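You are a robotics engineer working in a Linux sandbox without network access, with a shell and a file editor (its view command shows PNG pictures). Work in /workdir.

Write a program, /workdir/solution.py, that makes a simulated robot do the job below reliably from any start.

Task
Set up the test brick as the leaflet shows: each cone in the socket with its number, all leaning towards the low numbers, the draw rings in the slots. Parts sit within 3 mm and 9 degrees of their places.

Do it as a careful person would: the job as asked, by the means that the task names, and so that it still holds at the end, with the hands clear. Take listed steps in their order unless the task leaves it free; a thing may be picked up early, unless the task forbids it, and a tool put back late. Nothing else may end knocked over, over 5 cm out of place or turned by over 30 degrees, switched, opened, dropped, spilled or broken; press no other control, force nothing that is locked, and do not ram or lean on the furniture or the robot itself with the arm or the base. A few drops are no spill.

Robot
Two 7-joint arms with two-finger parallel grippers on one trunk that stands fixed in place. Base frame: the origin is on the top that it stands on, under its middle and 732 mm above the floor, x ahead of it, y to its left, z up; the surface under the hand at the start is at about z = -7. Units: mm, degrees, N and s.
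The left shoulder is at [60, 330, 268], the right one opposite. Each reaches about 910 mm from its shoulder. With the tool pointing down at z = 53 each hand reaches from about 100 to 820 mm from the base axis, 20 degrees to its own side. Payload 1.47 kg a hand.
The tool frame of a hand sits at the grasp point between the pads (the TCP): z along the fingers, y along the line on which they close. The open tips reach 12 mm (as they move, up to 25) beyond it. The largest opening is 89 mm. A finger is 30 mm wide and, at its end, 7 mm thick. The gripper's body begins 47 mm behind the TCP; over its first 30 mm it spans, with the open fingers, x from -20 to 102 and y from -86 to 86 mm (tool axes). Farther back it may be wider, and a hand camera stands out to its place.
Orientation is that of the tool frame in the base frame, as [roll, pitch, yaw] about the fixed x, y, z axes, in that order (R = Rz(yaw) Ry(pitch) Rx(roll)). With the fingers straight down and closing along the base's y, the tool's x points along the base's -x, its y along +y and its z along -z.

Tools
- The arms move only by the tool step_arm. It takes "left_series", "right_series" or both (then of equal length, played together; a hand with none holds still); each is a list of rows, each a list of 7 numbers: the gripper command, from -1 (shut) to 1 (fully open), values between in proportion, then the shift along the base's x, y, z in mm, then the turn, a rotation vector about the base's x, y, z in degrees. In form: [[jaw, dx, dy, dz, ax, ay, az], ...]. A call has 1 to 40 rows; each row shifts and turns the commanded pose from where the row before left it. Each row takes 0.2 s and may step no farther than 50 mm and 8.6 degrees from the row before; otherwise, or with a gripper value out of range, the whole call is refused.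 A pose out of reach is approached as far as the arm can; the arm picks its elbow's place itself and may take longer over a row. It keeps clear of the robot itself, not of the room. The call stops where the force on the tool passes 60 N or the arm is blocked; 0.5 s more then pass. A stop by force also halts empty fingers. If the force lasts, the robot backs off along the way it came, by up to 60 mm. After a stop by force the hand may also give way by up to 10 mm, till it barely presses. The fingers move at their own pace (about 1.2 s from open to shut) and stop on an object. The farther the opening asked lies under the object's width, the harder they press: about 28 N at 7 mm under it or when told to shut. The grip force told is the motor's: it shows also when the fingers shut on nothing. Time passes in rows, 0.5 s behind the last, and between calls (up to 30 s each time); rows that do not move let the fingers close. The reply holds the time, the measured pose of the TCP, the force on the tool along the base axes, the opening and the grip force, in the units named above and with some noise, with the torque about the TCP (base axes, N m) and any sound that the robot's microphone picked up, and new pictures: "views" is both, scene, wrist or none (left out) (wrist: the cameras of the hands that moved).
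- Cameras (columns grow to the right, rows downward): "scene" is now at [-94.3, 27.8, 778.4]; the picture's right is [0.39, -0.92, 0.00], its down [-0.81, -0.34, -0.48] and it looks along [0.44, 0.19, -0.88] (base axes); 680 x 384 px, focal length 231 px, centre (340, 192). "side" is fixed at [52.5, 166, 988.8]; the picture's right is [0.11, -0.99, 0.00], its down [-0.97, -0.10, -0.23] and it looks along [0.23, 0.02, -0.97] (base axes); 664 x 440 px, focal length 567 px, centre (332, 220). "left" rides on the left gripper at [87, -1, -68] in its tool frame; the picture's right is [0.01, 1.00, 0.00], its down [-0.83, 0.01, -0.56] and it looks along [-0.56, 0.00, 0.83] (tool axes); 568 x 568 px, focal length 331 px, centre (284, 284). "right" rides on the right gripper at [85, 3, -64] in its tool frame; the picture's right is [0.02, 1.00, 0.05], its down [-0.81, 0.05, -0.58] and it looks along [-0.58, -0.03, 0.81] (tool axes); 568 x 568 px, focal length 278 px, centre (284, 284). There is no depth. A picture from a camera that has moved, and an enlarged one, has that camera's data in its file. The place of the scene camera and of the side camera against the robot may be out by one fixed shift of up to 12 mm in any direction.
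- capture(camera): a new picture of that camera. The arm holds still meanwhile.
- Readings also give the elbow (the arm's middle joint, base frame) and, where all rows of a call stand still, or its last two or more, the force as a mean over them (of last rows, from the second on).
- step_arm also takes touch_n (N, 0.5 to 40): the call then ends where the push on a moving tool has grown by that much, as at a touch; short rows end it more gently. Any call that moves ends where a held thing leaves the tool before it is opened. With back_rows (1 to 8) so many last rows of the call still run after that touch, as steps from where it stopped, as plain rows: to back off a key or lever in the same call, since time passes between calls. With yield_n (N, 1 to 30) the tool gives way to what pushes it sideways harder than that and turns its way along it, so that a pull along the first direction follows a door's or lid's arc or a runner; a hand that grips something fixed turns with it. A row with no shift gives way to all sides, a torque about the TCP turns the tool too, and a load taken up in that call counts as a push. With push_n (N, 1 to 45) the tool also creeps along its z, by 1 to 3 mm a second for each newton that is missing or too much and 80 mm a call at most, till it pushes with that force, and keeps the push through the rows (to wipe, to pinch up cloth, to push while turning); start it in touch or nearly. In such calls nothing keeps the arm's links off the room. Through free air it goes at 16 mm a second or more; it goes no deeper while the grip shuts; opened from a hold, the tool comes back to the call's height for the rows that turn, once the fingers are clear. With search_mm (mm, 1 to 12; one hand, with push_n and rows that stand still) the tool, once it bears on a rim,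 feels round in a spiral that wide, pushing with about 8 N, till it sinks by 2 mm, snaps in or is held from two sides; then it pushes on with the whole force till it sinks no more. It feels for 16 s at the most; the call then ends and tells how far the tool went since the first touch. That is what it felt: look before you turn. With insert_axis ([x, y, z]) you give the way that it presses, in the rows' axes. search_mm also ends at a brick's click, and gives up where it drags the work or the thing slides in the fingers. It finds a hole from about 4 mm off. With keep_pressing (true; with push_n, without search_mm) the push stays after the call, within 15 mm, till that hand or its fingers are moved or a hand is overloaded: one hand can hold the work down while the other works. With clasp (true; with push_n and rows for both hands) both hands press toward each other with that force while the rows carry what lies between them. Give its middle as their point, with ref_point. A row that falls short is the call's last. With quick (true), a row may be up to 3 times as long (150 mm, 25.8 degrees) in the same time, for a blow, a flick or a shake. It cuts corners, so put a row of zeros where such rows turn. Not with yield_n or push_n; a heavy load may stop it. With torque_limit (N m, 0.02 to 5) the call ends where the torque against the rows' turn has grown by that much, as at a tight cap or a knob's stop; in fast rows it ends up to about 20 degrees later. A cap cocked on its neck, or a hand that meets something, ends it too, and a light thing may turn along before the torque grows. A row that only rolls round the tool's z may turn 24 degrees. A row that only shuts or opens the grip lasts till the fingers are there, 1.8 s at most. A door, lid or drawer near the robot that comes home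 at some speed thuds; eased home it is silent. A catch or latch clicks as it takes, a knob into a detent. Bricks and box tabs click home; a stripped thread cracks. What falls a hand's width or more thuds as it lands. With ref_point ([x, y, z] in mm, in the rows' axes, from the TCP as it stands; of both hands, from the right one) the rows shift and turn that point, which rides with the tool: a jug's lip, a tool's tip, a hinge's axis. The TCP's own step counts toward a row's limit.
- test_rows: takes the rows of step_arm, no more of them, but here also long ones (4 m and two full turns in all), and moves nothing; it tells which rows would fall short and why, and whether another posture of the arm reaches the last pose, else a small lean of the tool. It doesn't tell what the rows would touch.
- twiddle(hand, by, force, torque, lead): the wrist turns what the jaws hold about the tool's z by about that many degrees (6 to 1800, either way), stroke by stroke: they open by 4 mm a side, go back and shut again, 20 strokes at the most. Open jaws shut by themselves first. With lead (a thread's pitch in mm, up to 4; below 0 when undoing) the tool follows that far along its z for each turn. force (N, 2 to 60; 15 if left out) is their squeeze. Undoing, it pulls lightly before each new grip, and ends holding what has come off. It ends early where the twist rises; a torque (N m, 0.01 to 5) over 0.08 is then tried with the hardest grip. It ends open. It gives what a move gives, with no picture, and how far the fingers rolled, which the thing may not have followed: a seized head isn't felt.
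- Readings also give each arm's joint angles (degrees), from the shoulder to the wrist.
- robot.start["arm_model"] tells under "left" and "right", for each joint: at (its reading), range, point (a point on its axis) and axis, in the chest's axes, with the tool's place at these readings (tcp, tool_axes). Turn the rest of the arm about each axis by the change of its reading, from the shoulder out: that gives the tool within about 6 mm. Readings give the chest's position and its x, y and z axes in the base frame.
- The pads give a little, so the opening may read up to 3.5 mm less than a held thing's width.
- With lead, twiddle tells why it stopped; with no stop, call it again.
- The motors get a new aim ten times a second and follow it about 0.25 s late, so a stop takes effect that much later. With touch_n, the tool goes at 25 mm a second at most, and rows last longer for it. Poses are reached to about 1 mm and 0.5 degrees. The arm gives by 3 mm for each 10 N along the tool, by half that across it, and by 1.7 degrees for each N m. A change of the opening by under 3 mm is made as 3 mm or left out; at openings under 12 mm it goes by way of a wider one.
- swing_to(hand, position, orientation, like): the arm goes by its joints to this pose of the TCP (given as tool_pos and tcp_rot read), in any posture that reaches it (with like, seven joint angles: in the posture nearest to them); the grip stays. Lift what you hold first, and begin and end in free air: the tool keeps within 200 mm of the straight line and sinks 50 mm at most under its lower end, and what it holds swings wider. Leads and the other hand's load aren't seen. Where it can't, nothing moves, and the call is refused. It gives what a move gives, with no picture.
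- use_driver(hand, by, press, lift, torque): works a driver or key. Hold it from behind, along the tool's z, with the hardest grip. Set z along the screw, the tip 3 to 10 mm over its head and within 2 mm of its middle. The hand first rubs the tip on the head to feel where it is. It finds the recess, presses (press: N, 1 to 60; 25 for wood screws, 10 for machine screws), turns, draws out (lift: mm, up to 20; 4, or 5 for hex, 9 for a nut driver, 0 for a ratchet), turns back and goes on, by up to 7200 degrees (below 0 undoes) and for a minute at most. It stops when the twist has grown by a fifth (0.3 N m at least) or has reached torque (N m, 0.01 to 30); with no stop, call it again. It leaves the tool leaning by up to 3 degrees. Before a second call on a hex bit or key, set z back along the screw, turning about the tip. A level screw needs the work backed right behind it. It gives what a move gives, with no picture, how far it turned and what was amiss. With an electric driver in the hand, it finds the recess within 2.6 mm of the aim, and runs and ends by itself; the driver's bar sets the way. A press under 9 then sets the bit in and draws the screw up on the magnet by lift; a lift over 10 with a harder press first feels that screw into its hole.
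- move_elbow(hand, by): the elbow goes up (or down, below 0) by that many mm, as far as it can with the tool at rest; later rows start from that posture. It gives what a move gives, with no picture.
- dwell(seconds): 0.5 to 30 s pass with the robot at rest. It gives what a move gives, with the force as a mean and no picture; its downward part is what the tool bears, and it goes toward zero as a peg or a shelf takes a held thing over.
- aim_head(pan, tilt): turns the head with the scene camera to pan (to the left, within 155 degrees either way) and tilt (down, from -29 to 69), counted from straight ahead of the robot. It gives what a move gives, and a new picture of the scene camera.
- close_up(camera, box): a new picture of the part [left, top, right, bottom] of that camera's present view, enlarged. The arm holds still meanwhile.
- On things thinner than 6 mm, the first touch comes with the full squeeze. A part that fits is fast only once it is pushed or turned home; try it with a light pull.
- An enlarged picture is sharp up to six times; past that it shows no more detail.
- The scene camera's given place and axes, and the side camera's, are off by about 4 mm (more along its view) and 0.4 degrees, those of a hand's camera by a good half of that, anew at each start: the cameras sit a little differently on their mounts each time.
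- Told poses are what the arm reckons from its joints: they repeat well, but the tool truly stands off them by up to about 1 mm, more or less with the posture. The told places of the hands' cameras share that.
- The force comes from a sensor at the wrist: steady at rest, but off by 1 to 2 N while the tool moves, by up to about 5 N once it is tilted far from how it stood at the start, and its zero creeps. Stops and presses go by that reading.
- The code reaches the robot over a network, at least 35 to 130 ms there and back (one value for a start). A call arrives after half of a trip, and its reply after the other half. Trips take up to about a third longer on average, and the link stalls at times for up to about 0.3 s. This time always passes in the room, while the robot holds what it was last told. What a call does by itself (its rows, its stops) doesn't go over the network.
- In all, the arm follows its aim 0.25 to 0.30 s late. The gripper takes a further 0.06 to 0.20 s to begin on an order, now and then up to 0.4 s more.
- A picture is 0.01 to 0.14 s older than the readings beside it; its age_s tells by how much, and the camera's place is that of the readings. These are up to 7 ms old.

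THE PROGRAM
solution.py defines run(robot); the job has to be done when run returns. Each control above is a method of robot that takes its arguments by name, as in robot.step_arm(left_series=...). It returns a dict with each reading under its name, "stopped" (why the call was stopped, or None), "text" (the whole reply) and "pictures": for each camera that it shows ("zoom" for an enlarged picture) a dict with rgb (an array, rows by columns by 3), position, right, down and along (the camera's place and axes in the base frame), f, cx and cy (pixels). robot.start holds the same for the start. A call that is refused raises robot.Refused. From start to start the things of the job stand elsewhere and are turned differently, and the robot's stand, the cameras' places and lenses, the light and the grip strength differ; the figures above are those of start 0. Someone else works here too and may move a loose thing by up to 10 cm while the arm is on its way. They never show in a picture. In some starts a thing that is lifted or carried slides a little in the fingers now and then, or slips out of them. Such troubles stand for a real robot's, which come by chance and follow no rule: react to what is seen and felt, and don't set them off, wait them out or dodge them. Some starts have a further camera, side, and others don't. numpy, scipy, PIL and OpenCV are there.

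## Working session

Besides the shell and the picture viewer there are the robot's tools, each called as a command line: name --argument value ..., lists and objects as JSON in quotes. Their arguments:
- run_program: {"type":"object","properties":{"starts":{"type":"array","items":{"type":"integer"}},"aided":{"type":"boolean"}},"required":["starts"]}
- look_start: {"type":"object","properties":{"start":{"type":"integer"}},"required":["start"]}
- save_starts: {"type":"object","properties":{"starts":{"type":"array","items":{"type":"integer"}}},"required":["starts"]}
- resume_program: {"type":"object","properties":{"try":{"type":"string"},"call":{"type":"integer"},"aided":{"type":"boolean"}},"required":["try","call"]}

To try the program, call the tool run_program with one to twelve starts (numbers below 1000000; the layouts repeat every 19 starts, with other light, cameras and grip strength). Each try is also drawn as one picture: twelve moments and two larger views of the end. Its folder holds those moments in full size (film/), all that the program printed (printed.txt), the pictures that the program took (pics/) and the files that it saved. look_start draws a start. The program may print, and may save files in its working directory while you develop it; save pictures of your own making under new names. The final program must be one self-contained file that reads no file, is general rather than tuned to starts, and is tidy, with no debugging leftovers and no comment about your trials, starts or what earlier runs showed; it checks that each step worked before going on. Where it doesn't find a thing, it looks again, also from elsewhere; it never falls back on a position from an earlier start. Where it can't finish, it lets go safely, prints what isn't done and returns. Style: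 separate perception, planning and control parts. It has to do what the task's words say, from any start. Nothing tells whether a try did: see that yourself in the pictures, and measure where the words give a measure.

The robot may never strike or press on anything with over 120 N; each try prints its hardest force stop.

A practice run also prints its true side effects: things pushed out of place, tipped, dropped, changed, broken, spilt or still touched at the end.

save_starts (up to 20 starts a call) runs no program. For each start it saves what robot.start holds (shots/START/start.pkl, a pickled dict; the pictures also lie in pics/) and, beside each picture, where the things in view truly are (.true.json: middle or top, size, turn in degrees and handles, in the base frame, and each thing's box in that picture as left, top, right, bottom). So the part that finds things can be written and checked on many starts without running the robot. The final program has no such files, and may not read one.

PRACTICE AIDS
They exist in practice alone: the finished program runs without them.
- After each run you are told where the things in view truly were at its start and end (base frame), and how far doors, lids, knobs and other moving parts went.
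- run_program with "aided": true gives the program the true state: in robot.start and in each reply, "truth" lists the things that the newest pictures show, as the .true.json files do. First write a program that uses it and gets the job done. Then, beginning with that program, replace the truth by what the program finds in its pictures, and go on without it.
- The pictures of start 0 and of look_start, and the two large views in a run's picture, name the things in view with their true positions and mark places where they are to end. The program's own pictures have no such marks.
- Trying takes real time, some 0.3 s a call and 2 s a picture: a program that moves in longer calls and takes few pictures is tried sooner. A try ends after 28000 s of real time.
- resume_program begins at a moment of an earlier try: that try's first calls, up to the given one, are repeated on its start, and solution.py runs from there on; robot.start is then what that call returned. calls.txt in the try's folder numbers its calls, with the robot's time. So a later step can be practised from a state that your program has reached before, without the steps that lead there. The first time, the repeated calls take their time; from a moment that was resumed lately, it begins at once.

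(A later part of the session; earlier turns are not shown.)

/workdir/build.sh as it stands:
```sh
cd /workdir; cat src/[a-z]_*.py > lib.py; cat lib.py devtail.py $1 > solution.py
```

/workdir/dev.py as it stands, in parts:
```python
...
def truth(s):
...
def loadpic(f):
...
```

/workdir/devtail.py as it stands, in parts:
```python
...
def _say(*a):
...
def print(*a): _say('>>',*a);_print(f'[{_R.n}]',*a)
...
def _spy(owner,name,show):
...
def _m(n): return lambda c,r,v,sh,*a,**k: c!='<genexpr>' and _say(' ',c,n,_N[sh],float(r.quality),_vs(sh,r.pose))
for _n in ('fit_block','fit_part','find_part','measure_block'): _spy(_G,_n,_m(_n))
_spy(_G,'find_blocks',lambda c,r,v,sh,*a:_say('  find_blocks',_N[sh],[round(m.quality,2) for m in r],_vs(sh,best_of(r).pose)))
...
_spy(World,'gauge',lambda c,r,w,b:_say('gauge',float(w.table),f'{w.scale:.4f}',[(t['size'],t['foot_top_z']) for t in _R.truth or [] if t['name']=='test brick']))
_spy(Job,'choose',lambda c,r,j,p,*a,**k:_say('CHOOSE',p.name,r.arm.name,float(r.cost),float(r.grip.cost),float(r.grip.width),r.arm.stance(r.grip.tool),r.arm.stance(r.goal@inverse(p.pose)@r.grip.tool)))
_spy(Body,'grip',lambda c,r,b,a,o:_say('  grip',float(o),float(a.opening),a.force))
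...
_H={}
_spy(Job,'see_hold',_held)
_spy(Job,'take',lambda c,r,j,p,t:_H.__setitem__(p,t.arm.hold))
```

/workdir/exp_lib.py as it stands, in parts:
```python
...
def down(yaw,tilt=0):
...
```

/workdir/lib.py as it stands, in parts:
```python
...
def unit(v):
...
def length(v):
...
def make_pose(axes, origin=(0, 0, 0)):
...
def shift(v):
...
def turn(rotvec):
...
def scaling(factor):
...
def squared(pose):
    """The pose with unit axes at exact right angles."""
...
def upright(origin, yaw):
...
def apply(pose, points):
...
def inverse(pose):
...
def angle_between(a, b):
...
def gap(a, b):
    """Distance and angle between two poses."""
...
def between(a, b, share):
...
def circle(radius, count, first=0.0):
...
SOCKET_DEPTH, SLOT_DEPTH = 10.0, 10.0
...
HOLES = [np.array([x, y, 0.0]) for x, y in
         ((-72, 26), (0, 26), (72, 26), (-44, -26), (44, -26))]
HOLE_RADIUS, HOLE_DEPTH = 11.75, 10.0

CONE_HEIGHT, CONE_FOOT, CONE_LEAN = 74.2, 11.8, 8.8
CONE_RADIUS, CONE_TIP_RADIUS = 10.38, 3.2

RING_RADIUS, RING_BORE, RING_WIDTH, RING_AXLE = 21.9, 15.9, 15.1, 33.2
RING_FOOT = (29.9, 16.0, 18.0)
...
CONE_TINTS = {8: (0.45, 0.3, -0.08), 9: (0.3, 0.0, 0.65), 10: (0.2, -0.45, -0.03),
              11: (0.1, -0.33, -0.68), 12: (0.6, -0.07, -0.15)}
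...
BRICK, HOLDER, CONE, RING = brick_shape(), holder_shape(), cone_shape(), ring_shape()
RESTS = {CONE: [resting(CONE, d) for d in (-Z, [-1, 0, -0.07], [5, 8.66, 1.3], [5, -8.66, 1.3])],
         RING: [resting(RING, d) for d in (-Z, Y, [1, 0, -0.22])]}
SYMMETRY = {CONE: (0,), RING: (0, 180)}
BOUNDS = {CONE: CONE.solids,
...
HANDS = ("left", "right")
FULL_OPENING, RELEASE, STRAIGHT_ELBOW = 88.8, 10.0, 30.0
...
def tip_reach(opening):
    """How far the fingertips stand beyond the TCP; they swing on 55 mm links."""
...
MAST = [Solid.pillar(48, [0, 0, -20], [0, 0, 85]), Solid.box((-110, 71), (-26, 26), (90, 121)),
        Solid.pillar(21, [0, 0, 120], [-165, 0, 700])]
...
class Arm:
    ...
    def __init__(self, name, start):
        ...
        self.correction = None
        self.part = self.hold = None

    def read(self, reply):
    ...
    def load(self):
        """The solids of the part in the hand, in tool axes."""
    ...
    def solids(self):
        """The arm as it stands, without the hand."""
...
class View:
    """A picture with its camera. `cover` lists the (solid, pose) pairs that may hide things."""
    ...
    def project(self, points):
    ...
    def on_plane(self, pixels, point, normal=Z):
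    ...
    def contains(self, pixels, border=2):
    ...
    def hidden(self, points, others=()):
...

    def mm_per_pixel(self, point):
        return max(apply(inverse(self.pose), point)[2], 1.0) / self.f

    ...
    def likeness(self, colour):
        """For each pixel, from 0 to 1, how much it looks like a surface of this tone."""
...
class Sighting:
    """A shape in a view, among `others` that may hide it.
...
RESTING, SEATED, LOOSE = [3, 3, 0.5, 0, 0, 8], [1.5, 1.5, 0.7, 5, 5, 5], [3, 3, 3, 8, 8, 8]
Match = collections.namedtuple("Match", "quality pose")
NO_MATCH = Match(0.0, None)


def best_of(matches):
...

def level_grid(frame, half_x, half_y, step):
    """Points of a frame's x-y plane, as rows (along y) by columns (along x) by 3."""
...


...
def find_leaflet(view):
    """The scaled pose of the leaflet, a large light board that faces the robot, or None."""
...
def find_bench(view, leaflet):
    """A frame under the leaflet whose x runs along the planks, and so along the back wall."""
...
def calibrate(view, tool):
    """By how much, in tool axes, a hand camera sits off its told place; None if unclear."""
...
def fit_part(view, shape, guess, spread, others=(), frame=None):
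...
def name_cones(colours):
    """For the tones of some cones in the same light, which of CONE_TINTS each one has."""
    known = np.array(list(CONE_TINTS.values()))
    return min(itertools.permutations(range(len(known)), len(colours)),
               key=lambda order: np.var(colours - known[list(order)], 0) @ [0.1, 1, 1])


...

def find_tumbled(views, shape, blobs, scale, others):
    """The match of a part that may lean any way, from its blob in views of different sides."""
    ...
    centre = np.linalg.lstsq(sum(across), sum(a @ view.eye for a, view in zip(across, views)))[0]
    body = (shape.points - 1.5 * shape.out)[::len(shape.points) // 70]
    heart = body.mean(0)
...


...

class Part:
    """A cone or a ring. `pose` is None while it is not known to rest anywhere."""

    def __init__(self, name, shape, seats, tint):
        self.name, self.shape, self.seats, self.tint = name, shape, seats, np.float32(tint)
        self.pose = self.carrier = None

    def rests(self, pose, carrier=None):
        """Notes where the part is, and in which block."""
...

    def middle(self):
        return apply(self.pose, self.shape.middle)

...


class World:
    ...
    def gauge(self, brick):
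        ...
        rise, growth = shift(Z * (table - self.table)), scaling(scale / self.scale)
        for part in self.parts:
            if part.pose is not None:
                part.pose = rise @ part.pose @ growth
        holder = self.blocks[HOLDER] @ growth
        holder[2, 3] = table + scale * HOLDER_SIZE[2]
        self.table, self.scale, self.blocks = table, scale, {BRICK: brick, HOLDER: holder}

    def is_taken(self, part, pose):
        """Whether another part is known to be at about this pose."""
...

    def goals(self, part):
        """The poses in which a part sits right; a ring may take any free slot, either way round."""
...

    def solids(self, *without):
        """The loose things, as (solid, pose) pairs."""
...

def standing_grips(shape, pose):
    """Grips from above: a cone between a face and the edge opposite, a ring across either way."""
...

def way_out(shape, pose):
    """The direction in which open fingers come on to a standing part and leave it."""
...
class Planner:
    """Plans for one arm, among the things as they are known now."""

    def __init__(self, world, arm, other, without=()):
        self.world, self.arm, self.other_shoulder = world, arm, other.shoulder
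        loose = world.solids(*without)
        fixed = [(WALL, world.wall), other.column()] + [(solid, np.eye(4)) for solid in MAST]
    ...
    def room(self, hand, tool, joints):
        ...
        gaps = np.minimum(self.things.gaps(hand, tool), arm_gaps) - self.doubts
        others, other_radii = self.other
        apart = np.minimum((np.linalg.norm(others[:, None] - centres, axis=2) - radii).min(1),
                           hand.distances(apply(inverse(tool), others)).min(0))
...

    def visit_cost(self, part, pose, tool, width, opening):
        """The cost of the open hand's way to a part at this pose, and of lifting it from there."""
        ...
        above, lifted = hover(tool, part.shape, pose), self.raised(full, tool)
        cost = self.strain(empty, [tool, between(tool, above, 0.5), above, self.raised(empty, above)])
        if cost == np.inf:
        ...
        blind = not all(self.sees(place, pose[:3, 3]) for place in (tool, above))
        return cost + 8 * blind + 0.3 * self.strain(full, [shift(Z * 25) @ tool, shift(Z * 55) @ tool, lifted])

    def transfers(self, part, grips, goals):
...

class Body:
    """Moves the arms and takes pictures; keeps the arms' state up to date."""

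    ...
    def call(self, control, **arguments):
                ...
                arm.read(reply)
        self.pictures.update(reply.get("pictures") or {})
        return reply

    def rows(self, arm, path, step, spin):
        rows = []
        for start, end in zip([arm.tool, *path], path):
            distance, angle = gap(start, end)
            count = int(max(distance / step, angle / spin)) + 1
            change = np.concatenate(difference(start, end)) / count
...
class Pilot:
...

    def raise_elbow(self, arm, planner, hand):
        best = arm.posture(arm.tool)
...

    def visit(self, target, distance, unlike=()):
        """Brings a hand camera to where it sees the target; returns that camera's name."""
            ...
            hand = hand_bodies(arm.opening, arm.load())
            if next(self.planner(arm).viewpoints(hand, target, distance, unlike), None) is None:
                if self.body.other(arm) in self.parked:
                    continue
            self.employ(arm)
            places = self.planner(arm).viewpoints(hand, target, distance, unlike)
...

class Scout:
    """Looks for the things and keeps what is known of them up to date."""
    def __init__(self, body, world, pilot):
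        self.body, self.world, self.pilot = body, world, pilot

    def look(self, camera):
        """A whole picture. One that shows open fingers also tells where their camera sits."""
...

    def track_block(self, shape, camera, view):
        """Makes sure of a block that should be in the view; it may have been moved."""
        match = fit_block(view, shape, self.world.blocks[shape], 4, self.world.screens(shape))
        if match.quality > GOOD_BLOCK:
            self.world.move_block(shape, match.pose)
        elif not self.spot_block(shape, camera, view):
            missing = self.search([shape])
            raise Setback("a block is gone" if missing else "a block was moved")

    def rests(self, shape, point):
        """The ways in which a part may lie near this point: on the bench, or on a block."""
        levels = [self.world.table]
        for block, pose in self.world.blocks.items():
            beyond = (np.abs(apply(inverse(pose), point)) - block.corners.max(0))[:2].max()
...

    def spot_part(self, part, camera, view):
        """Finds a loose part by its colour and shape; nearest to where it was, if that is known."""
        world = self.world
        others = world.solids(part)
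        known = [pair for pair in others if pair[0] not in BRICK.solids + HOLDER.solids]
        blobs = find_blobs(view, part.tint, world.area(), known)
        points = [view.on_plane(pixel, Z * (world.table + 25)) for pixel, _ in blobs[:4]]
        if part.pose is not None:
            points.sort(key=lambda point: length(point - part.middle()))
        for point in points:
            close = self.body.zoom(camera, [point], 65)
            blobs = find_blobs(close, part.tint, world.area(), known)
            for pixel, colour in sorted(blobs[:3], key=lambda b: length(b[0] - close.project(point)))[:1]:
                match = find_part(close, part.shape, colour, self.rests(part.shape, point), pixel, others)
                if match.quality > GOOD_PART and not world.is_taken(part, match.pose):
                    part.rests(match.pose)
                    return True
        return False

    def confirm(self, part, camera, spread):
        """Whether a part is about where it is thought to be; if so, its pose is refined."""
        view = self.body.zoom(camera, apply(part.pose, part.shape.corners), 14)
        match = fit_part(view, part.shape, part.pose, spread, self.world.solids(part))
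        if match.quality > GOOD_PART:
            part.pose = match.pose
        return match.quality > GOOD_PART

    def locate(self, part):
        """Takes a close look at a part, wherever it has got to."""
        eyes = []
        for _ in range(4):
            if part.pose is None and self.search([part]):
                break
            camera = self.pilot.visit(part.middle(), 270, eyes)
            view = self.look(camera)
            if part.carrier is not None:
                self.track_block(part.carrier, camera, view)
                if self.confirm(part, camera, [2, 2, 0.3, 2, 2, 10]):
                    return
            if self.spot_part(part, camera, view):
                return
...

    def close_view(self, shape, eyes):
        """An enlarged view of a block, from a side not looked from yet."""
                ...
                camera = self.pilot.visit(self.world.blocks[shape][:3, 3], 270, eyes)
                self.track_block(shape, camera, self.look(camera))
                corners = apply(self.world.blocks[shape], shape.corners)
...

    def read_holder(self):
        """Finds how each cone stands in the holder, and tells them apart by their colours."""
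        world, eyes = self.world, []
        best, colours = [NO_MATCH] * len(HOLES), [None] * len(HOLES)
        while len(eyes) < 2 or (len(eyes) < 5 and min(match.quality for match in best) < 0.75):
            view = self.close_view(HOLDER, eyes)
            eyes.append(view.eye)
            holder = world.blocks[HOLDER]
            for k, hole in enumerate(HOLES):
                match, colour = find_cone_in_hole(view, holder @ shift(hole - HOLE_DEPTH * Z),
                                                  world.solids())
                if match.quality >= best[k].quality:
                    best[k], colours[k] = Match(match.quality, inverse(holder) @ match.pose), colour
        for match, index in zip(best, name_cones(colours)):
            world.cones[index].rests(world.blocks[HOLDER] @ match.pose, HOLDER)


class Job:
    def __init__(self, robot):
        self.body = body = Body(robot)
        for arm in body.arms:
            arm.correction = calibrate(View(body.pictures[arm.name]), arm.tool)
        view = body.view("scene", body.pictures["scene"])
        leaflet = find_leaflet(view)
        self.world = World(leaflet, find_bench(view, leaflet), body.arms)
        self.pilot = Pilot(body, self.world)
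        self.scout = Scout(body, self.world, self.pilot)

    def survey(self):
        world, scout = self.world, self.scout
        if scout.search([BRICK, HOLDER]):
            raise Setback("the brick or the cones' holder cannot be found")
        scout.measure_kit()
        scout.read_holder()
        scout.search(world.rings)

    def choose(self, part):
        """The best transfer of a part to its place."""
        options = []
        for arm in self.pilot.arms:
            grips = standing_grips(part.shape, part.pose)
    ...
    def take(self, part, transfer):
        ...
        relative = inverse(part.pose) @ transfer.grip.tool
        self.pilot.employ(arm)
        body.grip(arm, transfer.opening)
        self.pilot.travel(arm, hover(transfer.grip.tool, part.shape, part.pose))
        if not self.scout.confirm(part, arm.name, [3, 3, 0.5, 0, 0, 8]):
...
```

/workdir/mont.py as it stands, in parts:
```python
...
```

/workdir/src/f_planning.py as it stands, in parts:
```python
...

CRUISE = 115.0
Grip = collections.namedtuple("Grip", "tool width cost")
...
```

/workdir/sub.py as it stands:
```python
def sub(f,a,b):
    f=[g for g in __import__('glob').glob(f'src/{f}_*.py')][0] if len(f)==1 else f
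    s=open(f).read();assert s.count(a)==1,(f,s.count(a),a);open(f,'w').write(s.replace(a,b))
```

```bash
cd /workdir && cp -r src src_v1 && cat > e2.py <<'EOF'
from sub import sub
def cut(f,a,b,new):
    import glob
    s=open(glob.glob(f'src/{f}_*.py')[0]).read();i=s.index(a);j=s.index(b,i) if b else len(s);sub(f,s[i:j],new)
# ---- world
cut('e','class Part:','    def middle(self)','''class Part:
    """A cone or a ring. `pose` is None while it is not known to rest anywhere."""

    def __init__(self, name, shape, seats, tint):
        self.name, self.shape, self.seats, self.tint = name, shape, seats, np.float32(tint)
        self.pose = self.carrier = self.last_seen = None

''')
sub('e','''    def is_taken(self, part, pose):''','''    def beyond(self, shape, point):
        """How far a point lies outside a block's outline, seen from above."""
        return (np.abs(apply(inverse(self.blocks[shape]), point)) - shape.corners.max(0))[:2].max()

    def block_under(self, point):
        return next((shape for shape in self.blocks if self.beyond(shape, point) < 0), None)

    def place(self, part, pose):
        """Notes where a part rests, and in which block; the pose is None if it is unknown."""
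        part.pose, part.carrier = pose, None
        if pose is not None:
            part.carrier, part.last_seen = self.block_under(part.middle()), part.middle()

    def is_taken(self, part, pose):''')
sub('e','''        for part in self.parts:
            if part.carrier is shape:
                part.pose = pose @ inverse(self.blocks[shape]) @ part.pose
        self.blocks[shape] = pose
''','''        motion = pose @ inverse(self.blocks.get(shape, pose))
        self.blocks[shape] = pose
        for part in self.parts:
            if part.carrier is shape:
                self.place(part, motion @ part.pose)
''')
cut('e','    def goals(self, part):','    def solids(self, *without)','''    def free_poses(self, part, block, seats, yaws):
        poses = [self.blocks[block] @ upright(seat, yaw) for seat in seats for yaw in yaws]
        return [pose for pose in poses if not self.is_taken(part, pose)]

    def goals(self, part):
        """The poses in which a part sits right; a ring may take any free slot, either way round."""
        return self.free_poses(part, BRICK, part.seats, SYMMETRY[part.shape])

    def stages(self, part):
        """Poses in or on the holder in which a part can be left, to be taken afresh."""
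        seats = HOLES - HOLE_DEPTH * Z if part.shape is CONE else [HOLDER_FLAT]
        return self.free_poses(part, HOLDER, seats, range(0, 360, 30))

    def is_set(self, part):
        """Whether a part sits in its place, well within what the task allows."""
        return part.pose is not None and any(
            length(apply(goal, part.shape.middle) - part.middle()) < 2.3
            and gap(squared(goal), squared(part.pose))[1] < 7.5 for goal in self.goals(part))

    def rests(self, shape, point):
        """The ways in which a part may lie near a point: on the bench, on a block or in its holes."""
        ways, on_bench = [], True
        for block, pose in self.blocks.items():
            if self.beyond(block, point) < 35:
                ways += [(pose[2, 3], rest) for rest in RESTS[shape]]
                ways.append((pose[2, 3] - SOCKET_DEPTH * self.scale, np.eye(4)))
                on_bench &= self.beyond(block, point) > -35
        ways += [(self.table, rest) for rest in RESTS[shape] if on_bench]
        return [shift(Z * level) @ scaling(self.scale) @ rest for level, rest in ways]

''')
sub('b','''HOLE_RADIUS, HOLE_DEPTH = 11.75, 10.0
''','''HOLE_RADIUS, HOLE_DEPTH = 11.75, 10.0
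HOLDER_FLAT = np.array([0, -20, 0.0])
''')
sub('b','''CONE_RADIUS, CONE_TIP_RADIUS = 10.38, 3.2
''','''CONE_RADIUS, CONE_TIP_RADIUS = 10.38, 3.2
CONE_TAPER = 1.5 * (CONE_RADIUS - CONE_TIP_RADIUS) / (CONE_HEIGHT - CONE_FOOT)
''')
sub('b','''        self.part = self.hold = None''','''        self.part = self.hold = self.hold_opening = None''')
# ---- planner
sub('f','''    """Plans for one arm, among the things as they are known now."""

    def __init__(self, world, arm, other, without=()):
        self.world, self.arm, self.other_shoulder = world, arm, other.shoulder
''','''    """Plans for one arm, among the things as they are known now; `alone` leaves out the other."""

    def __init__(self, world, arm, other, without=(), alone=False):
        self.world, self.arm, self.other_shoulder, self.alone = world, arm, other.shoulder, alone
''')
sub('f','''        others, other_radii = self.other
''','''        if self.alone:
            return gaps
        others, other_radii = self.other
''')
sub('f','''    def visit_cost(self, part, pose, tool, width, opening):''','''    def visit_cost(self, part, pose, tool, width, opening, least=2.0):''')
sub('f','''        cost = self.strain(empty, [tool, between(tool, above, 0.5), above, self.raised(empty, above)])''','''        cost = self.strain(empty, [tool, between(tool, above, 0.5), above, self.raised(empty, above)], least)''')
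sub('f','''        return cost + 8 * blind + 0.3 * self.strain(full, [shift(Z * 25) @ tool, shift(Z * 55) @ tool, lifted])
''','''        lift = [shift(Z * 25) @ tool, shift(Z * 55) @ tool, lifted]
        return cost + 8 * blind + 0.3 * self.strain(full, lift, least)

    def delivery(self, goals):
        """The goal to which the part in the hand is best brought as it is held, or None."""
        arm = self.arm
        costs = [self.visit_cost(arm.part, goal, goal @ inverse(arm.hold), arm.opening,
                                 arm.opening + RELEASE, least=0.0) for goal in goals]
        return goals[np.argmin(costs)] if min(costs, default=np.inf) < np.inf else None
''')
# ---- control
sub('g','''class Body:
''','''class Slip(Exception):
    """A part fell out of the fingers."""


class Body:
''')
sub('g','''        self.pictures.update(reply.get("pictures") or {})
        return reply
''','''        self.pictures.update(reply.get("pictures") or {})
        for arm in self.arms:
            if arm.part is not None and arm.opening < 2.5:
                part, arm.part = arm.part, None
                part.last_seen = apply(arm.tool @ arm.hold, part.shape.middle) * [1, 1, 0]
                raise Slip(f"{part.name} slipped out of the fingers")
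        return reply
''')
sub('g','''    def raise_elbow(self''','''    def prospect(self, arm, *without):
        """A planner for the time when the other arm has made room."""
        other = self.body.other(arm)
        return Planner(self.world, arm, other, without, alone=other not in self.parked)

    def raise_elbow(self''')
sub('g','''            if next(self.planner(arm).viewpoints(hand, target, distance, unlike), None) is None:
                if self.body.other(arm) in self.parked:
                    continue
''','''            if next(self.prospect(arm).viewpoints(hand, target, distance, unlike), None) is None:
                continue
''')
sub('g','''    def visit(self, target''','''    def rise(self, arm):
        """Lifts the hand straight up, clear of the kit."""
        above = self.planner(arm).raised(hand_bodies(arm.opening, arm.load()), arm.tool)
        if gap(arm.tool, above)[0] > 3:
            self.body.move(arm, [above], step=25)

    def visit(self, target''')
# ---- job
cut('h','    def rests(self, shape, point):','    def close_view(self','''    def spot_part(self, part, camera, view):
        """Finds a loose part by its colour and shape; nearest to where it was, if that is known."""
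        world = self.world
        others = world.screens(part)
        blobs = find_blobs(view, part.tint, world.area(), others)
        points = [view.on_plane(pixel, Z * (world.table + 25)) for pixel, _ in blobs[:4]]
        if part.last_seen is not None:
            points.sort(key=lambda point: length(point - part.last_seen))
        for point in points:
            close = self.body.zoom(camera, [point], 65)
            blobs = find_blobs(close, part.tint, world.area(), others)[:3]
            if not blobs:
                continue
            pixel, colour = min(blobs, key=lambda blob: length(blob[0] - close.project(point)))
            match = find_part(close, part.shape, colour, world.rests(part.shape, point), pixel, others)
            if match.quality < GOOD_PART and camera in HANDS:
                match = self.triangulate(part, Glimpse(close, pixel, colour))
            if match.quality > GOOD_PART and not world.is_taken(part, match.pose):
                world.place(part, match.pose)
                return True
        return False

    def triangulate(self, part, glimpse):
        """Tries a part that leans on something, if it was glimpsed from another side before."""
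        world = self.world
        pairs = [(earlier, glimpse) for other, earlier in self.glimpses if other is part]
        self.glimpses.append((part, glimpse))
        return best_of(find_tumbled(pair, part.shape, world.scale, world.table, world.solids(part))
                       for pair in pairs)

    def recognise(self, part, view, spread):
        """Whether a part is about where it is thought to be; if so, its pose is refined."""
        match = fit_part(view, part.shape, part.pose, spread, self.world.screens(part))
        if match.quality > GOOD_PART:
            self.world.place(part, match.pose)
        return match.quality > GOOD_PART

    def confirm(self, part, camera, spread):
        view = self.body.zoom(camera, apply(part.pose, part.shape.corners), 14)
        return self.recognise(part, view, spread)

    def align(self, shape, view):
        """Whether a block is just where it is thought to be; if so, its pose is refined."""
        world = self.world
        match = fit_block(view, shape, world.blocks[shape], 2, world.screens(shape), height_doubt=1.0)
        if match.quality > GOOD_BLOCK:
            world.move_block(shape, match.pose)
        return match.quality > GOOD_BLOCK

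    def examine(self, part, camera):
        """Measures a part against its block in one picture; tells whether both were found."""
        view = self.body.zoom(camera, apply(part.pose, part.shape.corners), 35)
        return self.align(part.carrier, view) and any(
            self.recognise(part, view, spread) for spread in (SEATED, LOOSE))

    def locate(self, part):
        """Takes a close look at a part, wherever it has got to."""
        world = self.world
        self.glimpses.clear()
        for _ in range(3):
            eyes = []
            while part.last_seen is not None and len(eyes) < 3:
                camera = self.pilot.visit(part.last_seen, 270 + 50 * len(eyes), eyes)
                view = self.look(camera)
                eyes.append(view.eye)
                for shape, pose in list(world.blocks.items()):
                    if shape is part.carrier:
                        self.require_block(shape, camera, view)
                    elif view.shows(pose[:3, 3]):
                        self.track_block(shape, camera, view)
                if part.carrier and self.examine(part, camera) or self.spot_part(part, camera, view):
                    return
            world.place(part, None)
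            if self.search([part]):
                break
        raise Missing(f"{part.name} cannot be found")

''')
cut('h','    def track_block(self','    def spot_part(self','''    def track_block(self, shape, camera, view):
        """Whether a block shows in the view, where it was or elsewhere."""
        match = fit_block(view, shape, self.world.blocks[shape], 4, self.world.screens(shape))
        if match.quality > GOOD_BLOCK:
            self.world.move_block(shape, match.pose)
        return match.quality > GOOD_BLOCK or self.spot_block(shape, camera, view)

    def require_block(self, shape, camera, view):
        """Makes sure of a block that should be in the view; else looks for it from elsewhere."""
        if not self.track_block(shape, camera, view):
            raise Setback("a block is gone" if self.search([shape]) else "a block was moved")

''')
sub('h','self.track_block(shape, camera, self.look(camera))','self.require_block(shape, camera, self.look(camera))')
sub('h','''        self.body, self.world, self.pilot = body, world, pilot
''','''        self.body, self.world, self.pilot = body, world, pilot
        self.glimpses = collections.deque(maxlen=8)
''')
sub('h','''class Scout:''','''class Missing(Setback):
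    """A thing was not found anywhere."""


class Scout:''')
cut('h','    def read_holder(self):',None,'''    def read_holder(self):
        """Finds how each cone stands in the holder, and tells them apart by their colours."""
        world, eyes = self.world, []
        matches, colours = [[] for _ in HOLES], [[] for _ in HOLES]
        while len(eyes) < 5 and min(consensus(found).quality for found in matches) < 1.5:
            view = self.close_view(HOLDER, eyes)
            eyes.append(view.eye)
            holder = world.blocks[HOLDER]
            for k, hole in enumerate(HOLES):
                match, colour = find_cone_in_hole(view, holder @ shift(hole - HOLE_DEPTH * Z), world.solids())
                if match.quality > GOOD_PART:
                    matches[k].append(Match(match.quality, inverse(holder) @ match.pose))
                    colours[k].append(colour)
        filled = [k for k, found in enumerate(matches) if found]
        for k, index in zip(filled, name_cones([np.median(colours[k], 0) for k in filled])):
            world.place(world.cones[index], world.blocks[HOLDER] @ consensus(matches[k]).pose)


class Handler:
    """Picks parts up and sets them down."""

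    def __init__(self, body, world, pilot, scout):
        self.body, self.world, self.pilot, self.scout = body, world, pilot, scout

    def take(self, part, transfer):
        body, arm = self.body, transfer.arm
        relative = inverse(part.pose) @ transfer.grip.tool
        lean = 0 if is_resting(part.shape, part.pose) else 2
        self.pilot.employ(arm)
        body.grip(arm, transfer.opening)
        self.pilot.travel(arm, hover(transfer.grip.tool, part.shape, part.pose))
        if not self.scout.confirm(part, arm.name, [3, 3, 0.5, lean, lean, 8]):
            raise Setback(f"{part.name} is not where it was")
        tool = part.pose @ relative
        body.settle(arm, hover(tool, part.shape, part.pose), within=1)
        body.move(arm, [tool], step=5, touch_n=7)
        if not self.scout.confirm(part, arm.name, [2, 2, 0.5, lean, lean, 4]):
            raise Setback(f"{part.name} is not between the fingers")
        body.settle(arm, part.pose @ relative)
        body.grip(arm, 0)
        if abs(arm.opening + 1.5 - transfer.grip.width) > 3.5:
            body.grip(arm, transfer.opening)
            raise Setback(f"the fingers did not close on {part.name}")
        arm.part, arm.hold, arm.hold_opening = part, inverse(arm.tool) @ part.pose, arm.opening
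        self.world.place(part, None)
        body.move(arm, [shift(20 * Z) @ arm.tool], step=7)

    def see_hold(self, arm, view):
        """Measures how the part sits in the fingers; they close further on a cone that slides."""
        shape, guess, slide = arm.part.shape, arm.tool @ arm.hold, 4.0
        if shape is CONE:
            guess, slide = guess @ shift(Z * (arm.opening - arm.hold_opening) / CONE_TAPER), 2.5
        closing, tips = arm.tool[:3, 1], apply(arm.tool, Z * tip_reach(arm.opening))
        level = unit(np.cross(closing, Z))
        frame = make_pose(np.stack([level, closing, np.cross(level, closing)], 1), tips)
        for spread in ([1.8, 1.2, slide, 4, 3, 2], [4, 1.2, 8, 4, 15, 5]):
            match = fit_part(view, shape, guess, spread, self.world.solids(), frame)
            if match.quality > GOOD_PART:
                guess = match.pose
                break
        arm.hold, arm.hold_opening = inverse(arm.tool) @ guess, arm.opening

    def lower(self, arm, seated, depth):
        """Feels the held part down into a seat of this depth; tells whether it went in."""
        body = self.body
        body.settle(arm, shift(Z * (depth + 5)) @ seated, within=1)
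        path = [shift(Z * height) @ seated for height in (depth + 3, -7)]
        if not body.follow(arm, path, step=2, touch_n=6):
            raise Setback(f"there is nothing under {arm.part.name}")
        touched = (arm.tool - seated)[2, 3]
        if touched < 3.5 or depth < 1:
            return touched < 5
        body.follow(arm, [arm.tool] * 3, push_n=8, search_mm=3, insert_axis=[0, 0, -1])
        return (arm.tool - seated)[2, 3] < max(3, touched - 6)

    def put(self, arm, goal):
        """Sets the held part down at a goal in or on a block; tells whether it got there."""
        body, world, scout, part = self.body, self.world, self.scout, arm.part
        block = world.block_under(apply(goal, part.shape.middle))
        seat = inverse(world.blocks[block]) @ goal
        depth = -apply(seat, part.shape.corners)[:, 2].min() * world.scale

        def seated():
            return world.blocks[block] @ seat @ inverse(arm.hold)

        def check_plan():
            if np.any(np.greater(gap(planned, seated()), (20, 9))):
                raise Setback(f"{part.name} has shifted in the fingers, or its place was moved")

        planned = seated()
        self.pilot.travel(arm, self.pilot.planner(arm).raised(hand_bodies(arm.opening, arm.load()), planned))
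        scout.require_block(block, arm.name, body.look(arm.name))
        self.see_hold(arm, body.zoom(arm.name, apply(arm.tool @ arm.hold, part.shape.corners), 14))
        for _ in range(3):
            check_plan()
            body.move(arm, [shift(Z * (depth + 18)) @ seated()], step=15)
            view = body.zoom(arm.name, [apply(world.blocks[block] @ seat, Z * (depth + 15))], 50)
            if not scout.align(block, view):
                raise Setback(f"the place for {part.name} is not where it was")
            self.see_hold(arm, view)
            check_plan()
            if self.lower(arm, seated(), depth):
                break
        else:
            return False
        self.release(arm, world.blocks[block] @ seat)
        if not scout.examine(part, arm.name):
            raise Setback(f"{part.name} does not stand as it was put")
        return True

    def release(self, arm, pose):
        """Opens the fingers and draws them off a part that has come to rest at this pose."""
        part, arm.part = arm.part, None
        self.world.place(part, pose)
        self.body.grip(arm, arm.opening + 1.5 + RELEASE)
        self.body.move(arm, [hover(arm.tool, part.shape, pose)], step=12)

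    def let_go(self, arm):
        """Leaves the held part on whatever is under it."""
        height = apply(arm.tool @ arm.hold, arm.part.shape.corners)[:, 2].min() - self.world.table
        self.body.follow(arm, [shift(-Z * (height + 3)) @ arm.tool], step=5, touch_n=5)
        self.release(arm, arm.tool @ arm.hold)

    def withdraw(self):
        for arm in self.body.arms:
            for _ in range(2):
                with contextlib.suppress(Setback, Slip):
                    self.pilot.rise(arm)


class Job:
    def __init__(self, robot):
        self.body = body = Body(robot)
        for arm in body.arms:
            arm.correction = calibrate(View(body.pictures[arm.name]), arm.tool)
        self.world = world = World(*self.get_bearings(), body.arms)
        self.pilot = Pilot(body, world)
        self.scout = Scout(body, world, self.pilot)
        self.handler = Handler(body, world, self.pilot, self.scout)
        self.pending = list(world.parts)

    def overviews(self):
        body = self.body
        yield body.view("scene", body.pictures["scene"])
        for pan, tilt in ((0, 50), (35, 50), (-35, 50)):
            yield body.view("scene", body.call("aim_head", pan=pan, tilt=tilt)["pictures"]["scene"])
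        yield from (body.look(camera) for camera in ("side", *HANDS) if camera in body.pictures)

    def get_bearings(self):
        """The poses of the leaflet and of the bench."""
        for view in self.overviews():
            leaflet = find_leaflet(view)
            if leaflet is not None:
                return leaflet, find_bench(view, leaflet)
        raise Missing("the leaflet cannot be found")

    def survey(self):
        world, scout = self.world, self.scout
        if scout.search([BRICK, HOLDER]):
            raise Missing("the brick or the cones' holder cannot be found")
        scout.measure_kit()
        scout.read_holder()
        scout.search([part for part in world.parts if part.pose is None])

    def choose(self, part, goals):
        """The best transfer of a part to one of the goals, or None."""
        options = []
        for extra, arm in zip((0, 2), self.pilot.arms):
            found = self.pilot.prospect(arm, part).transfers(part, grips_for(part.shape, part.pose), goals)
            options += [transfer._replace(cost=transfer.cost + extra) for transfer in found[:1]]
            if options and options[0].cost < 5:
                break
        return min(options, key=lambda transfer: transfer.cost, default=None)

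    def difficulty(self, part):
        transfer = None if part.pose is None else self.choose(part, self.world.goals(part))
        return transfer.cost if transfer else 0.0

    def fetch(self, part):
        """Takes a part; returns the pose it is meant for: its place, or else a stage on the way."""
        transfer = self.choose(part, self.world.goals(part)) or self.choose(part, self.world.stages(part))
        if transfer is None:
            raise Setback(f"there is no way to take {part.name}")
        self.handler.take(part, transfer)
        return transfer.goal

    def hand_with(self, part):
        return next((arm for arm in self.body.arms if arm.part is part), None)

    def advance(self, part, sure, regrip):
        """Makes one attempt to bring a part to its place, or to a stage if it needs a new grip."""
        world = self.world
        if arm := self.hand_with(part):
            planner = self.pilot.prospect(arm)
            choices = [world.goals(part), world.stages(part)][::-1 if regrip else 1]
            goal = next((pose for pose in map(planner.delivery, choices) if pose is not None), None)
            if goal is None:
                self.handler.let_go(arm)
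                raise Setback(f"{part.name} cannot be set down as it is held")
        else:
            if not sure:
                self.scout.locate(part)
            if world.is_set(part):
                return
            goal = self.fetch(part)
        if not self.handler.put(self.hand_with(part), goal):
            raise Setback(f"{part.name} does not go in")

    def set_up(self, part):
        """Brings a part to its place, going on after setbacks; tells whether it got there."""
        sure, held_for = part.carrier is HOLDER, 0
        for _ in range(10):
            try:
                self.advance(part, sure, regrip=held_for % 4 == 3)
                if self.world.is_set(part):
                    return True
                sure = part.carrier is HOLDER
            except (Setback, Slip) as setback:
                print(setback)
                if isinstance(setback, Missing):
                    break
                sure = False
            finally:
                self.handler.withdraw()
            held_for = held_for + 1 if self.hand_with(part) else 0
        self.free_hands()
        return False

    def inspect(self):
        """The parts that are not clearly seen to sit in their places."""
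        view = self.scout.close_view(BRICK, [])
        self.scout.align(BRICK, view)
        return [part for part in self.world.parts if not (
            part.carrier is BRICK and self.scout.recognise(part, view, SEATED) and self.world.is_set(part))]

    def do(self):
        self.survey()
        for cone in self.world.cones:
            if self.set_up(cone):
                self.pending.remove(cone)
        for ring in sorted(self.world.rings, key=self.difficulty, reverse=True):
            if self.set_up(ring):
                self.pending.remove(ring)
        for _ in range(3):
            taken = self.handler.taken
            self.pending = [part for part in self.inspect() if not self.set_up(part)]
            if self.handler.taken == taken:
                break

    def free_hands(self):
        for arm in self.body.arms:
            if arm.part is not None:
                with contextlib.suppress(Setback, Slip):
                    self.handler.let_go(arm)
        self.handler.withdraw()

    def finish(self):
        """Leaves the hands empty and clear of the work, and reports."""
        self.free_hands()
        for arm in self.body.arms:
            self.pilot.park(arm)
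        names = ", ".join(part.name for part in self.pending)
        print(f"Not done: {names}." if names else "All cones and rings sit in the brick.")


def run(robot):
    try:
        job = Job(robot)
    except Setback as setback:
        print(f"Nothing is done: {setback}.")
        return
    try:
        job.do()
    except Setback as setback:
        print(setback)
    job.finish()
''')
sub('h','''        self.body, self.world, self.pilot, self.scout = body, world, pilot, scout
''','''        self.body, self.world, self.pilot, self.scout = body, world, pilot, scout
        self.taken = 0
''')
sub('h','''        self.pilot.employ(arm)
        body.grip(arm, transfer.opening)
''','''        self.taken += 1
        self.pilot.employ(arm)
        body.grip(arm, transfer.opening)
''')
# ---- perception
sub('c','''    def mm_per_pixel(self, point):''','''    def shows(self, point):
        return self.contains(self.project(point), 20) and not self.hidden(point[None])[0]

    def mm_per_pixel(self, point):''')
sub('d','''NO_MATCH = Match(0.0, None)
''','''NO_MATCH = Match(0.0, None)
Glimpse = collections.namedtuple("Glimpse", "view pixel colour")
''')
sub('d','''def level_grid(''','''def consensus(matches):
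    """The best match, rated by the sum of the qualities of all that agree with it."""
    def backing(pose):
        return sum(m.quality for m in matches if np.all(np.less(gap(m.pose, pose), (5, 15))))

    return best_of(Match(backing(m.pose), m.pose) for m in sorted(matches, key=lambda m: -m.quality))


def level_grid(''')
cut('d','def find_tumbled(','    body = (shape.points','''def find_tumbled(glimpses, shape, scale, table, others):
    """The match of a part that may lean any way, from glimpses of it from two sides."""
    views = [glimpse.view for glimpse in glimpses]
    rays = [unit(view.rays(pixel)) for view, pixel, _ in glimpses]
    across = [np.eye(3) - np.outer(ray, ray) for ray in rays]
    if angle_between(*rays) < 20:
        return NO_MATCH
    centre = np.linalg.solve(sum(across), sum(a @ view.eye for a, view in zip(across, views)))
    if length(across[0] @ (centre - views[0].eye)) > 12 or not -15 < centre[2] - table < 100:
        return NO_MATCH
    sightings = [Sighting(view, shape, view.likeness(colour), others) for view, _, colour in glimpses]
''')
sub('d','''    known = np.array(list(CONE_TINTS.values()))
''','''    known = np.array(list(CONE_TINTS.values()))
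    if len(colours) < 3:
        return ()
''')
sub('b','''SYMMETRY = {CONE''','''SYMMETRY = {CONE''')
sub('f','def standing_grips(shape, pose):','def grips_for(shape, pose):')
sub('f','def way_out(shape, pose):','''def is_resting(shape, pose):
    """Whether a part stands or lies flat on one of its faces."""
    return any(angle_between((pose @ turn(Z * yaw))[2, :3], rest[2, :3]) < 0.1
               for rest in RESTS[shape] for yaw in SYMMETRY[shape])


def way_out(shape, pose):''')
s=open('devtail.py').read()
s=s.replace("lambda c,r,j,p,*a,**k:_say('CHOOSE'","lambda c,r,j,p,*a,**k:_say('CHOOSE',p.name,'- 99') if r is None else _say('CHOOSE'")
s=s.replace("_spy(Job,'see_hold'","_spy(Handler,'see_hold'").replace("_spy(Job,'take'","_spy(Handler,'take'").replace("'find_part','measure_block')","'find_part','measure_block','find_tumbled')")
s+='''def _seat(c,r,w,p):
    if p.carrier is BRICK: _say('  SEAT',p.name,r,np.array(min((length(apply(g,p.shape.middle)-p.middle()),gap(squared(g),squared(p.pose))[1]) for g in sorted(w.goals(p),key=lambda g:sum(gap(squared(g),squared(p.pose))))[:1])) if w.goals(p) else '')
_spy(World,'is_set',_seat)
'''
open('devtail.py','w').write(s)
EOF
python e2.py && sh build.sh && python -m pyflakes lib.py 2>&1 | head; python -c "import solution"; cat t12.py | head -40; cat >> sub.py <<'EOF'
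def cut(f,a,b,new):
    import glob
    s=open(glob.glob(f'src/{f}_*.py')[0]).read();i=s.index(a);j=s.index(b,i) if b else len(s);sub(f,s[i:j],new)
EOF
```

```text
python3.13: No module named pyflakes
from t7 import *
B=pickle.load(open('bench.pkl','rb'))
def tpose(t,sh,sc): 
    P=turn(Z*t['yaw'])@scaling(sc);return shift(t['centre']-apply(P,sh.middle))@P
def true_world(s):
    w=World(*B[s],[Arm(h,start(s)) for h in HANDS]);T=truth(s);b=[t for t in T if t['name']=='test brick'][0]
    w.scale=b['size'][0]/228;w.table=b['foot_top_z'][0];w.blocks[BRICK]=tpose(b,BRICK,w.scale)
    for t in T:
        if t['name']=='cone holder': w.blocks[HOLDER]=tpose(t,HOLDER,w.scale)
    for p,t in zip(w.cones,[t for t in T if t['name']=='firing cone']): p.rests(tpose(t,CONE,w.scale),HOLDER)
    if HOLDER in w.blocks:
        rng=np.random.default_rng(s)
        for p,k in zip(w.cones,rng.permutation(5)): p.rests(w.blocks[HOLDER]@upright(HOLES[k]-10*Z,rng.uniform(0,360)),HOLDER)
    for p,t in zip(w.rings,[t for t in T if t['name']=='draw ring']): p.rests(tpose(t,RING,w.scale))
    return w
def put(a,T): a.tool=T;a.joints=a.posture(T)
if __name__=='__main__':
  for s in map(int,sys.argv[1:]):
    d=start(s);w=true_world(s);A=[Arm(h,d) for h in HANDS];t0=time.time()
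    A.sort(key=lambda a:length((a.shoulder-w.area()[:3,3])[:2]))
    out=f'{s:2d} {A[0].name[0]} wall'+str([int(-apply(inverse(w.wall),a.shoulder)[1]) for a in A])
    for a,o in (A[::-1],A):
        P=Planner(w,a,o);h=hand_bodies(88)
        for T in itertools.islice(P.parking_places(h),60):
            if (r:=next(P.routes(h,a.joints,a.tool,T,4),None)): a.tool=T;a.joints=r.joints;out+=f' park {a.stance(T)[:3]}';break
        else: out+=' NOPARK'
    for p in w.cones+sorted(w.rings,key=lambda p:0 if p.pose is None else length(p.middle())):
        if p.pose is None: out+=' ?';continue
        out+=' '
        for a,o in (A,A[::-1]):
            P=Planner(w,a,o,[p]);f=P.transfers(p,standing_grips(p.shape,p.pose),w.goals(p))
            out+=(f'{f[0].cost:.1f}' if f else '-')
            if f and f[0].cost<5: break
            out+='/'
        p.rests(f[0].goal if f else w.goals(p)[0],BRICK)
    print(out,f'{time.time()-t0:.0f}s',flush=True)
```

```bash
cd /workdir && sed -i 's/standing_grips/grips_for/; s/p\.rests(\(.*\),HOLDER)$/w.place(p,\1)/; s/p\.rests(tpose(t,RING,w.scale))/w.place(p,tpose(t,RING,w.scale))/; s/p\.rests(\(.*\),BRICK)$/w.place(p,\1)/' t12.py && export OMP_NUM_THREADS=1 && (python t12.py $(seq 0 18) > a.txt 2>&1 & sleep 5; sed -i 's/^CRUISE = 115.0/CRUISE = 150.0/' src/f_planning.py; sh build.sh; python t12.py $(seq 0 18) > b.txt 2>&1; wait); for f in a b; do sed 's/wall.*\]//' $f.txt; echo; done
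```

```text
 0 l  2.7 3.5 3.6 3.3 3.5 2.9 3.0 4.6 6s
 1 r  3.1 3.2 3.7 3.2 3.4 2.6 2.4 2.1 6s
 2 l  2.5 3.0 2.8 3.1 2.5 4.2 2.7 2.9 5s
 3 l  2.5 3.1 2.8 2.9 2.7 3.5 4.7 2.9 5s
 4 r  3.0 3.5 -/-/ 3.2 4.0 3.8 2.2 2.3 5s
 5 l  4.0 3.1 3.1 3.8 3.2 3.9 4.0 4.4 7s
 6 r  2.1 3.2 3.5 3.3 3.2 2.7 2.3 3.5 5s
 7 l  2.7 2.8 3.4 3.0 2.9 5.5/-/ 2.7 2.8 5s
 8 r  3.3 3.5 3.4 3.7 3.4 2.7 3.0 2.8 5s
 9 l  3.2 3.8 3.4 3.0 3.2 6.6/4.5 4.9 3.2 6s
10 r  2.9 3.2 3.9 3.3 3.7 4.6 3.3 6.9/-/ 6s
11 l  2.2 3.2 2.8 3.3 2.7 3.3 3.0 2.9 6s
12 r  2.9 3.2 3.5 3.1 3.4 2.5 2.7 2.4 5s
13 r  2.4 2.9 2.8 3.0 2.6 2.3 4.7 16.1/-/ 5s
14 l  2.5 3.3 3.4 3.3 3.4 5.7/5.1/ 4.3 4.7 6s
15 r  3.0 5.2/7.9/ 4.3 3.0 3.3 2.7 2.8 2.3 5s
16 l  2.1 3.6 3.3 2.6 3.0 3.8 3.1 2.7 5s
17 r  3.7 3.9 3.2 3.4 2.8 2.0 2.4 2.4 5s
18 l  1.9 2.8 3.3 3.4 3.2 2.9 13.5/4.3 4.5 5s

 0 l  2.7 3.5 3.6 3.3 3.5 2.9 3.0 4.6 6s
 1 r  3.1 3.2 3.7 3.2 3.4 2.6 2.4 2.1 6s
 2 l  2.5 3.0 2.8 3.1 2.5 4.2 2.7 2.9 5s
 3 l  2.5 3.1 2.8 2.9 2.7 3.5 4.7 2.9 5s
 4 r  3.0 3.5 -/-/ 3.2 4.0 3.8 2.2 2.3 5s
 5 l  4.0 3.1 3.1 3.8 3.2 3.9 4.0 4.4 7s
 6 r  2.1 3.2 3.5 3.3 3.2 2.7 2.3 3.5 5s
 7 l  2.7 2.8 3.4 3.0 2.9 5.5/-/ 2.7 2.8 5s
 8 r  3.3 3.5 3.4 3.7 3.4 2.7 3.0 2.8 5s
 9 l  3.2 3.8 3.4 3.0 3.2 6.6/4.5 4.9 3.2 6s
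10 r  2.9 3.2 3.9 3.3 3.7 4.6 3.3 6.9/-/ 5s
11 l  2.2 3.2 2.8 3.3 2.7 3.3 3.0 2.9 5s
12 r  2.9 3.2 3.5 3.1 3.4 2.5 2.7 2.4 5s
13 r  2.4 2.9 2.8 3.2 2.6 2.3 4.7 16.1/-/ 5s
14 l  2.5 3.3 3.4 3.3 3.4 5.7/5.1/ 4.3 4.7 6s
15 r  3.0 5.2/7.6/ 4.3 3.0 3.3 2.7 2.8 2.3 5s
16 l  2.1 3.6 3.3 2.6 3.0 3.8 3.1 2.7 5s
17 r  3.7 3.9 3.2 3.4 2.8 2.0 2.4 2.4 4s
18 l  1.9 2.8 3.3 3.4 3.2 2.9 13.5/4.3 4.5 5s
```

```bash
cd /workdir && cat > t23.py <<'EOF'
from t12 import *
for s in map(int,sys.argv[1:]):
    w=true_world(s);A=sorted(w.arms,key=lambda a:length((a.shoulder-w.area()[:3,3])[:2]));out=f'{s} '
    if HOLDER not in w.blocks: print(s,'no holder');continue
    for p in w.cones:
        p0=p.pose;o_='';worst=0
        for yaw in range(0,360,30):
            w.place(p,p0@turn(Z*yaw));c='X'
            for tag,G in (('.o',w.goals(p)),('sS',w.stages(p)[::2])):
                for t,(a,o) in zip(tag,(A,A[::-1])):
                    f=Planner(w,a,o,[p],True).transfers(p,grips_for(p.shape,p.pose),G)
                    if f: c=t if f[0].cost<10 or t!='.' else ':';break
                if c!='X': break
            o_+=c
        w.place(p,p0);out+=' '+(o_+str(p0[:2,3].astype(int)) if o_!='.'*12 else 'ok')
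    print(out,flush=True)
EOF
export OMP_NUM_THREADS=1; (python t23.py $(seq 0 2 18) 23 > a.txt 2>&1 & python t23.py $(seq 1 2 18) 34 > b.txt 2>&1; wait); cat a.txt b.txt | sort -n
```

```text
0  ok ok ok ok ok
1  ok ok ok ok ok
2  ok ok ok ok ok
3  ok ok ok ok ok
4  ok ok XXXXXXXXXXXX[ 87 -43] ok ok
5  ok ok ok ok ok
6  ok ok ok ok ok
7  ok ok ok ok ok
8  ok ok ok ok ok
9  ok ok ok ok ok
10  ok ok ok ok ok
11  ok ok ok ok ok
12  ok ok ok ok ok
13  ok ok ok ok ok
14  ok ok ok ok ok
15  ok ok ok ok ok
16  ok ok ok ok ok
17 no holder
18  ok ok ok ok ok
23 no holder
34  ok ok ok ok ok
```

```bash
cd /workdir && ls runs/009_start4/pics | grep png | tr '\n' ' ' | cut -c1-900; grep -n "CHOOSE\|>>" runs/009_start4/trace.txt | cut -c1-170; python - <<'EOF'
from dev import *
for s in (4,23):
    print([(t['name'],t['centre'],t['yaw']) for t in truth(s)])
EOF
```

```text
000_left.png 000_right.png 000_scene.png 000_side.png 001_scene.png 002_zoom.png 003_zoom.png 009_right.png 010_zoom.png 012_zoom.png 015_right.png 016_zoom.png 018_zoom.png 021_right.png 022_zoom.png 024_zoom.png 027_right.png 028_zoom.png 029_zoom.png 033_right.png 034_zoom.png 035_scene.png 036_zoom.png 037_side.png 038_zoom.png 039_zoom.png 045_zoom.png 048_zoom.png 059_right.png 060_zoom.png 062_zoom.png 071_zoom.png 077_zoom.png 081_zoom.png 091_right.png 092_zoom.png 094_zoom.png 104_zoom.png 110_zoom.png 113_zoom.png 123_right.png 124_zoom.png 126_zoom.png 135_zoom.png 141_zoom.png 145_zoom.png 149_right.png 150_zoom.png 155_zoom.png 157_zoom.png 161_right.png 162_zoom.png 167_zoom.png 169_zoom.png 
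43:[34] CHOOSE cone 8 right 2.79 0.00 11.18 [ 76.  245.5  65.3   7.    1.6  12.6] [ 33.7 325.5  78.8  -5.2   5.  135.9]
59:[63] CHOOSE cone 9 right 2.58 0.00 11.18 [ 60.7 337.   65.3  -1.9   7.  105.4] [ 27.4 338.   78.6  -5.7   4.4 142.3]
75:[91] CHOOSE cone 10 right 2.72 0.00 11.18 [ 60.9 280.   65.3  -4.5   5.6 128.7] [ 21.5 355.9  78.6  -6.1   3.8 148.1]
91:[118] CHOOSE cone 11 right 5.75 0.30 11.23 [ 83.  285.7  63.7  11.8  -5.   45.4] [  15.8  379.1   77.   -10.5    7.4 -146.8]
95:[125] >> cone 11 is not between the fingers
98:[130] CHOOSE cone 11 right 6.22 0.30 11.23 [ 83.3 285.9  63.6  11.6  -5.5  43.2] [  15.8  379.1   77.   -10.5    7.4 -146.8]
102:[136] >> cone 11 is not between the fingers
105:[141] CHOOSE cone 11 right 5.99 0.30 11.23 [ 83.2 285.7  63.7  11.5  -5.3  43.3] [  15.8  379.1   77.   -10.5    7.4 -146.8]
109:[147] >> cone 11 is not between the fingers
110:[148] >> Not done: gave up
[('firing cone', [111.0, -94.0, 43.0], -123.0), ('firing cone', [225.0, -42.0, 43.0], -44.0), ('firing cone', [199.0, -91.0, 43.0], -21.0), ('firing cone', [87.0, -44.0, 43.0], -142.0), ('firing cone', [155.0, -43.0, 43.0], -36.0), ('draw ring', [597.0, -500.0, 26.0], 153.0), ('draw ring', [242.0, -289.0, 26.0], -66.0), ('draw ring', [541.0, -318.0, 26.0], -74.0), ('leaflet', [566.0, -12.0, 142.0], -40.0), ('test brick', [379.0, -228.0, 15.0], -40.0), ('cone holder', [157.0, -67.0, 8.0], 1.0)]
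[('firing cone', [111.0, -94.0, 43.0], -123.0), ('firing cone', [225.0, -42.0, 43.0], -44.0), ('firing cone', [199.0, -91.0, 43.0], -21.0), ('firing cone', [87.0, -44.0, 43.0], -142.0), ('firing cone', [155.0, -43.0, 43.0], -36.0), ('draw ring', [597.0, -500.0, 26.0], 153.0), ('draw ring', [242.0, -289.0, 26.0], -66.0), ('draw ring', [541.0, -318.0, 26.0], -74.0), ('leaflet', [566.0, -12.0, 142.0], -40.0), ('test brick', [379.0, -228.0, 15.0], -40.0)]
```

```bash
cd /workdir && cat > t24.py <<'EOF'
from dev import *;from lib import *;import sys
ims=[]
for n in sys.argv[2:]:
    p=loadpic(f'runs/{sys.argv[1]}/pics/{n}.png');v=View(p);im=np.ascontiguousarray(np.uint8(255*(p['rgb']/255)**.6))
    for s in MAST:
        for a,b,_,_ in s.edges:
            P=np.linspace(a,b,40);P=P[apply(inverse(v.pose),P)[:,2]>10]
            for u in v.project(P): cv2.circle(im,(int(u[0]),int(u[1])),1,(0,255,255),-1)
    ims.append(im)
mont(ims,'v/a.png',3,480)
EOF
python t24.py 009_start4 027_right 033_right 135_zoom 149_right 161_right 037_side
```

```text
(no output)
```

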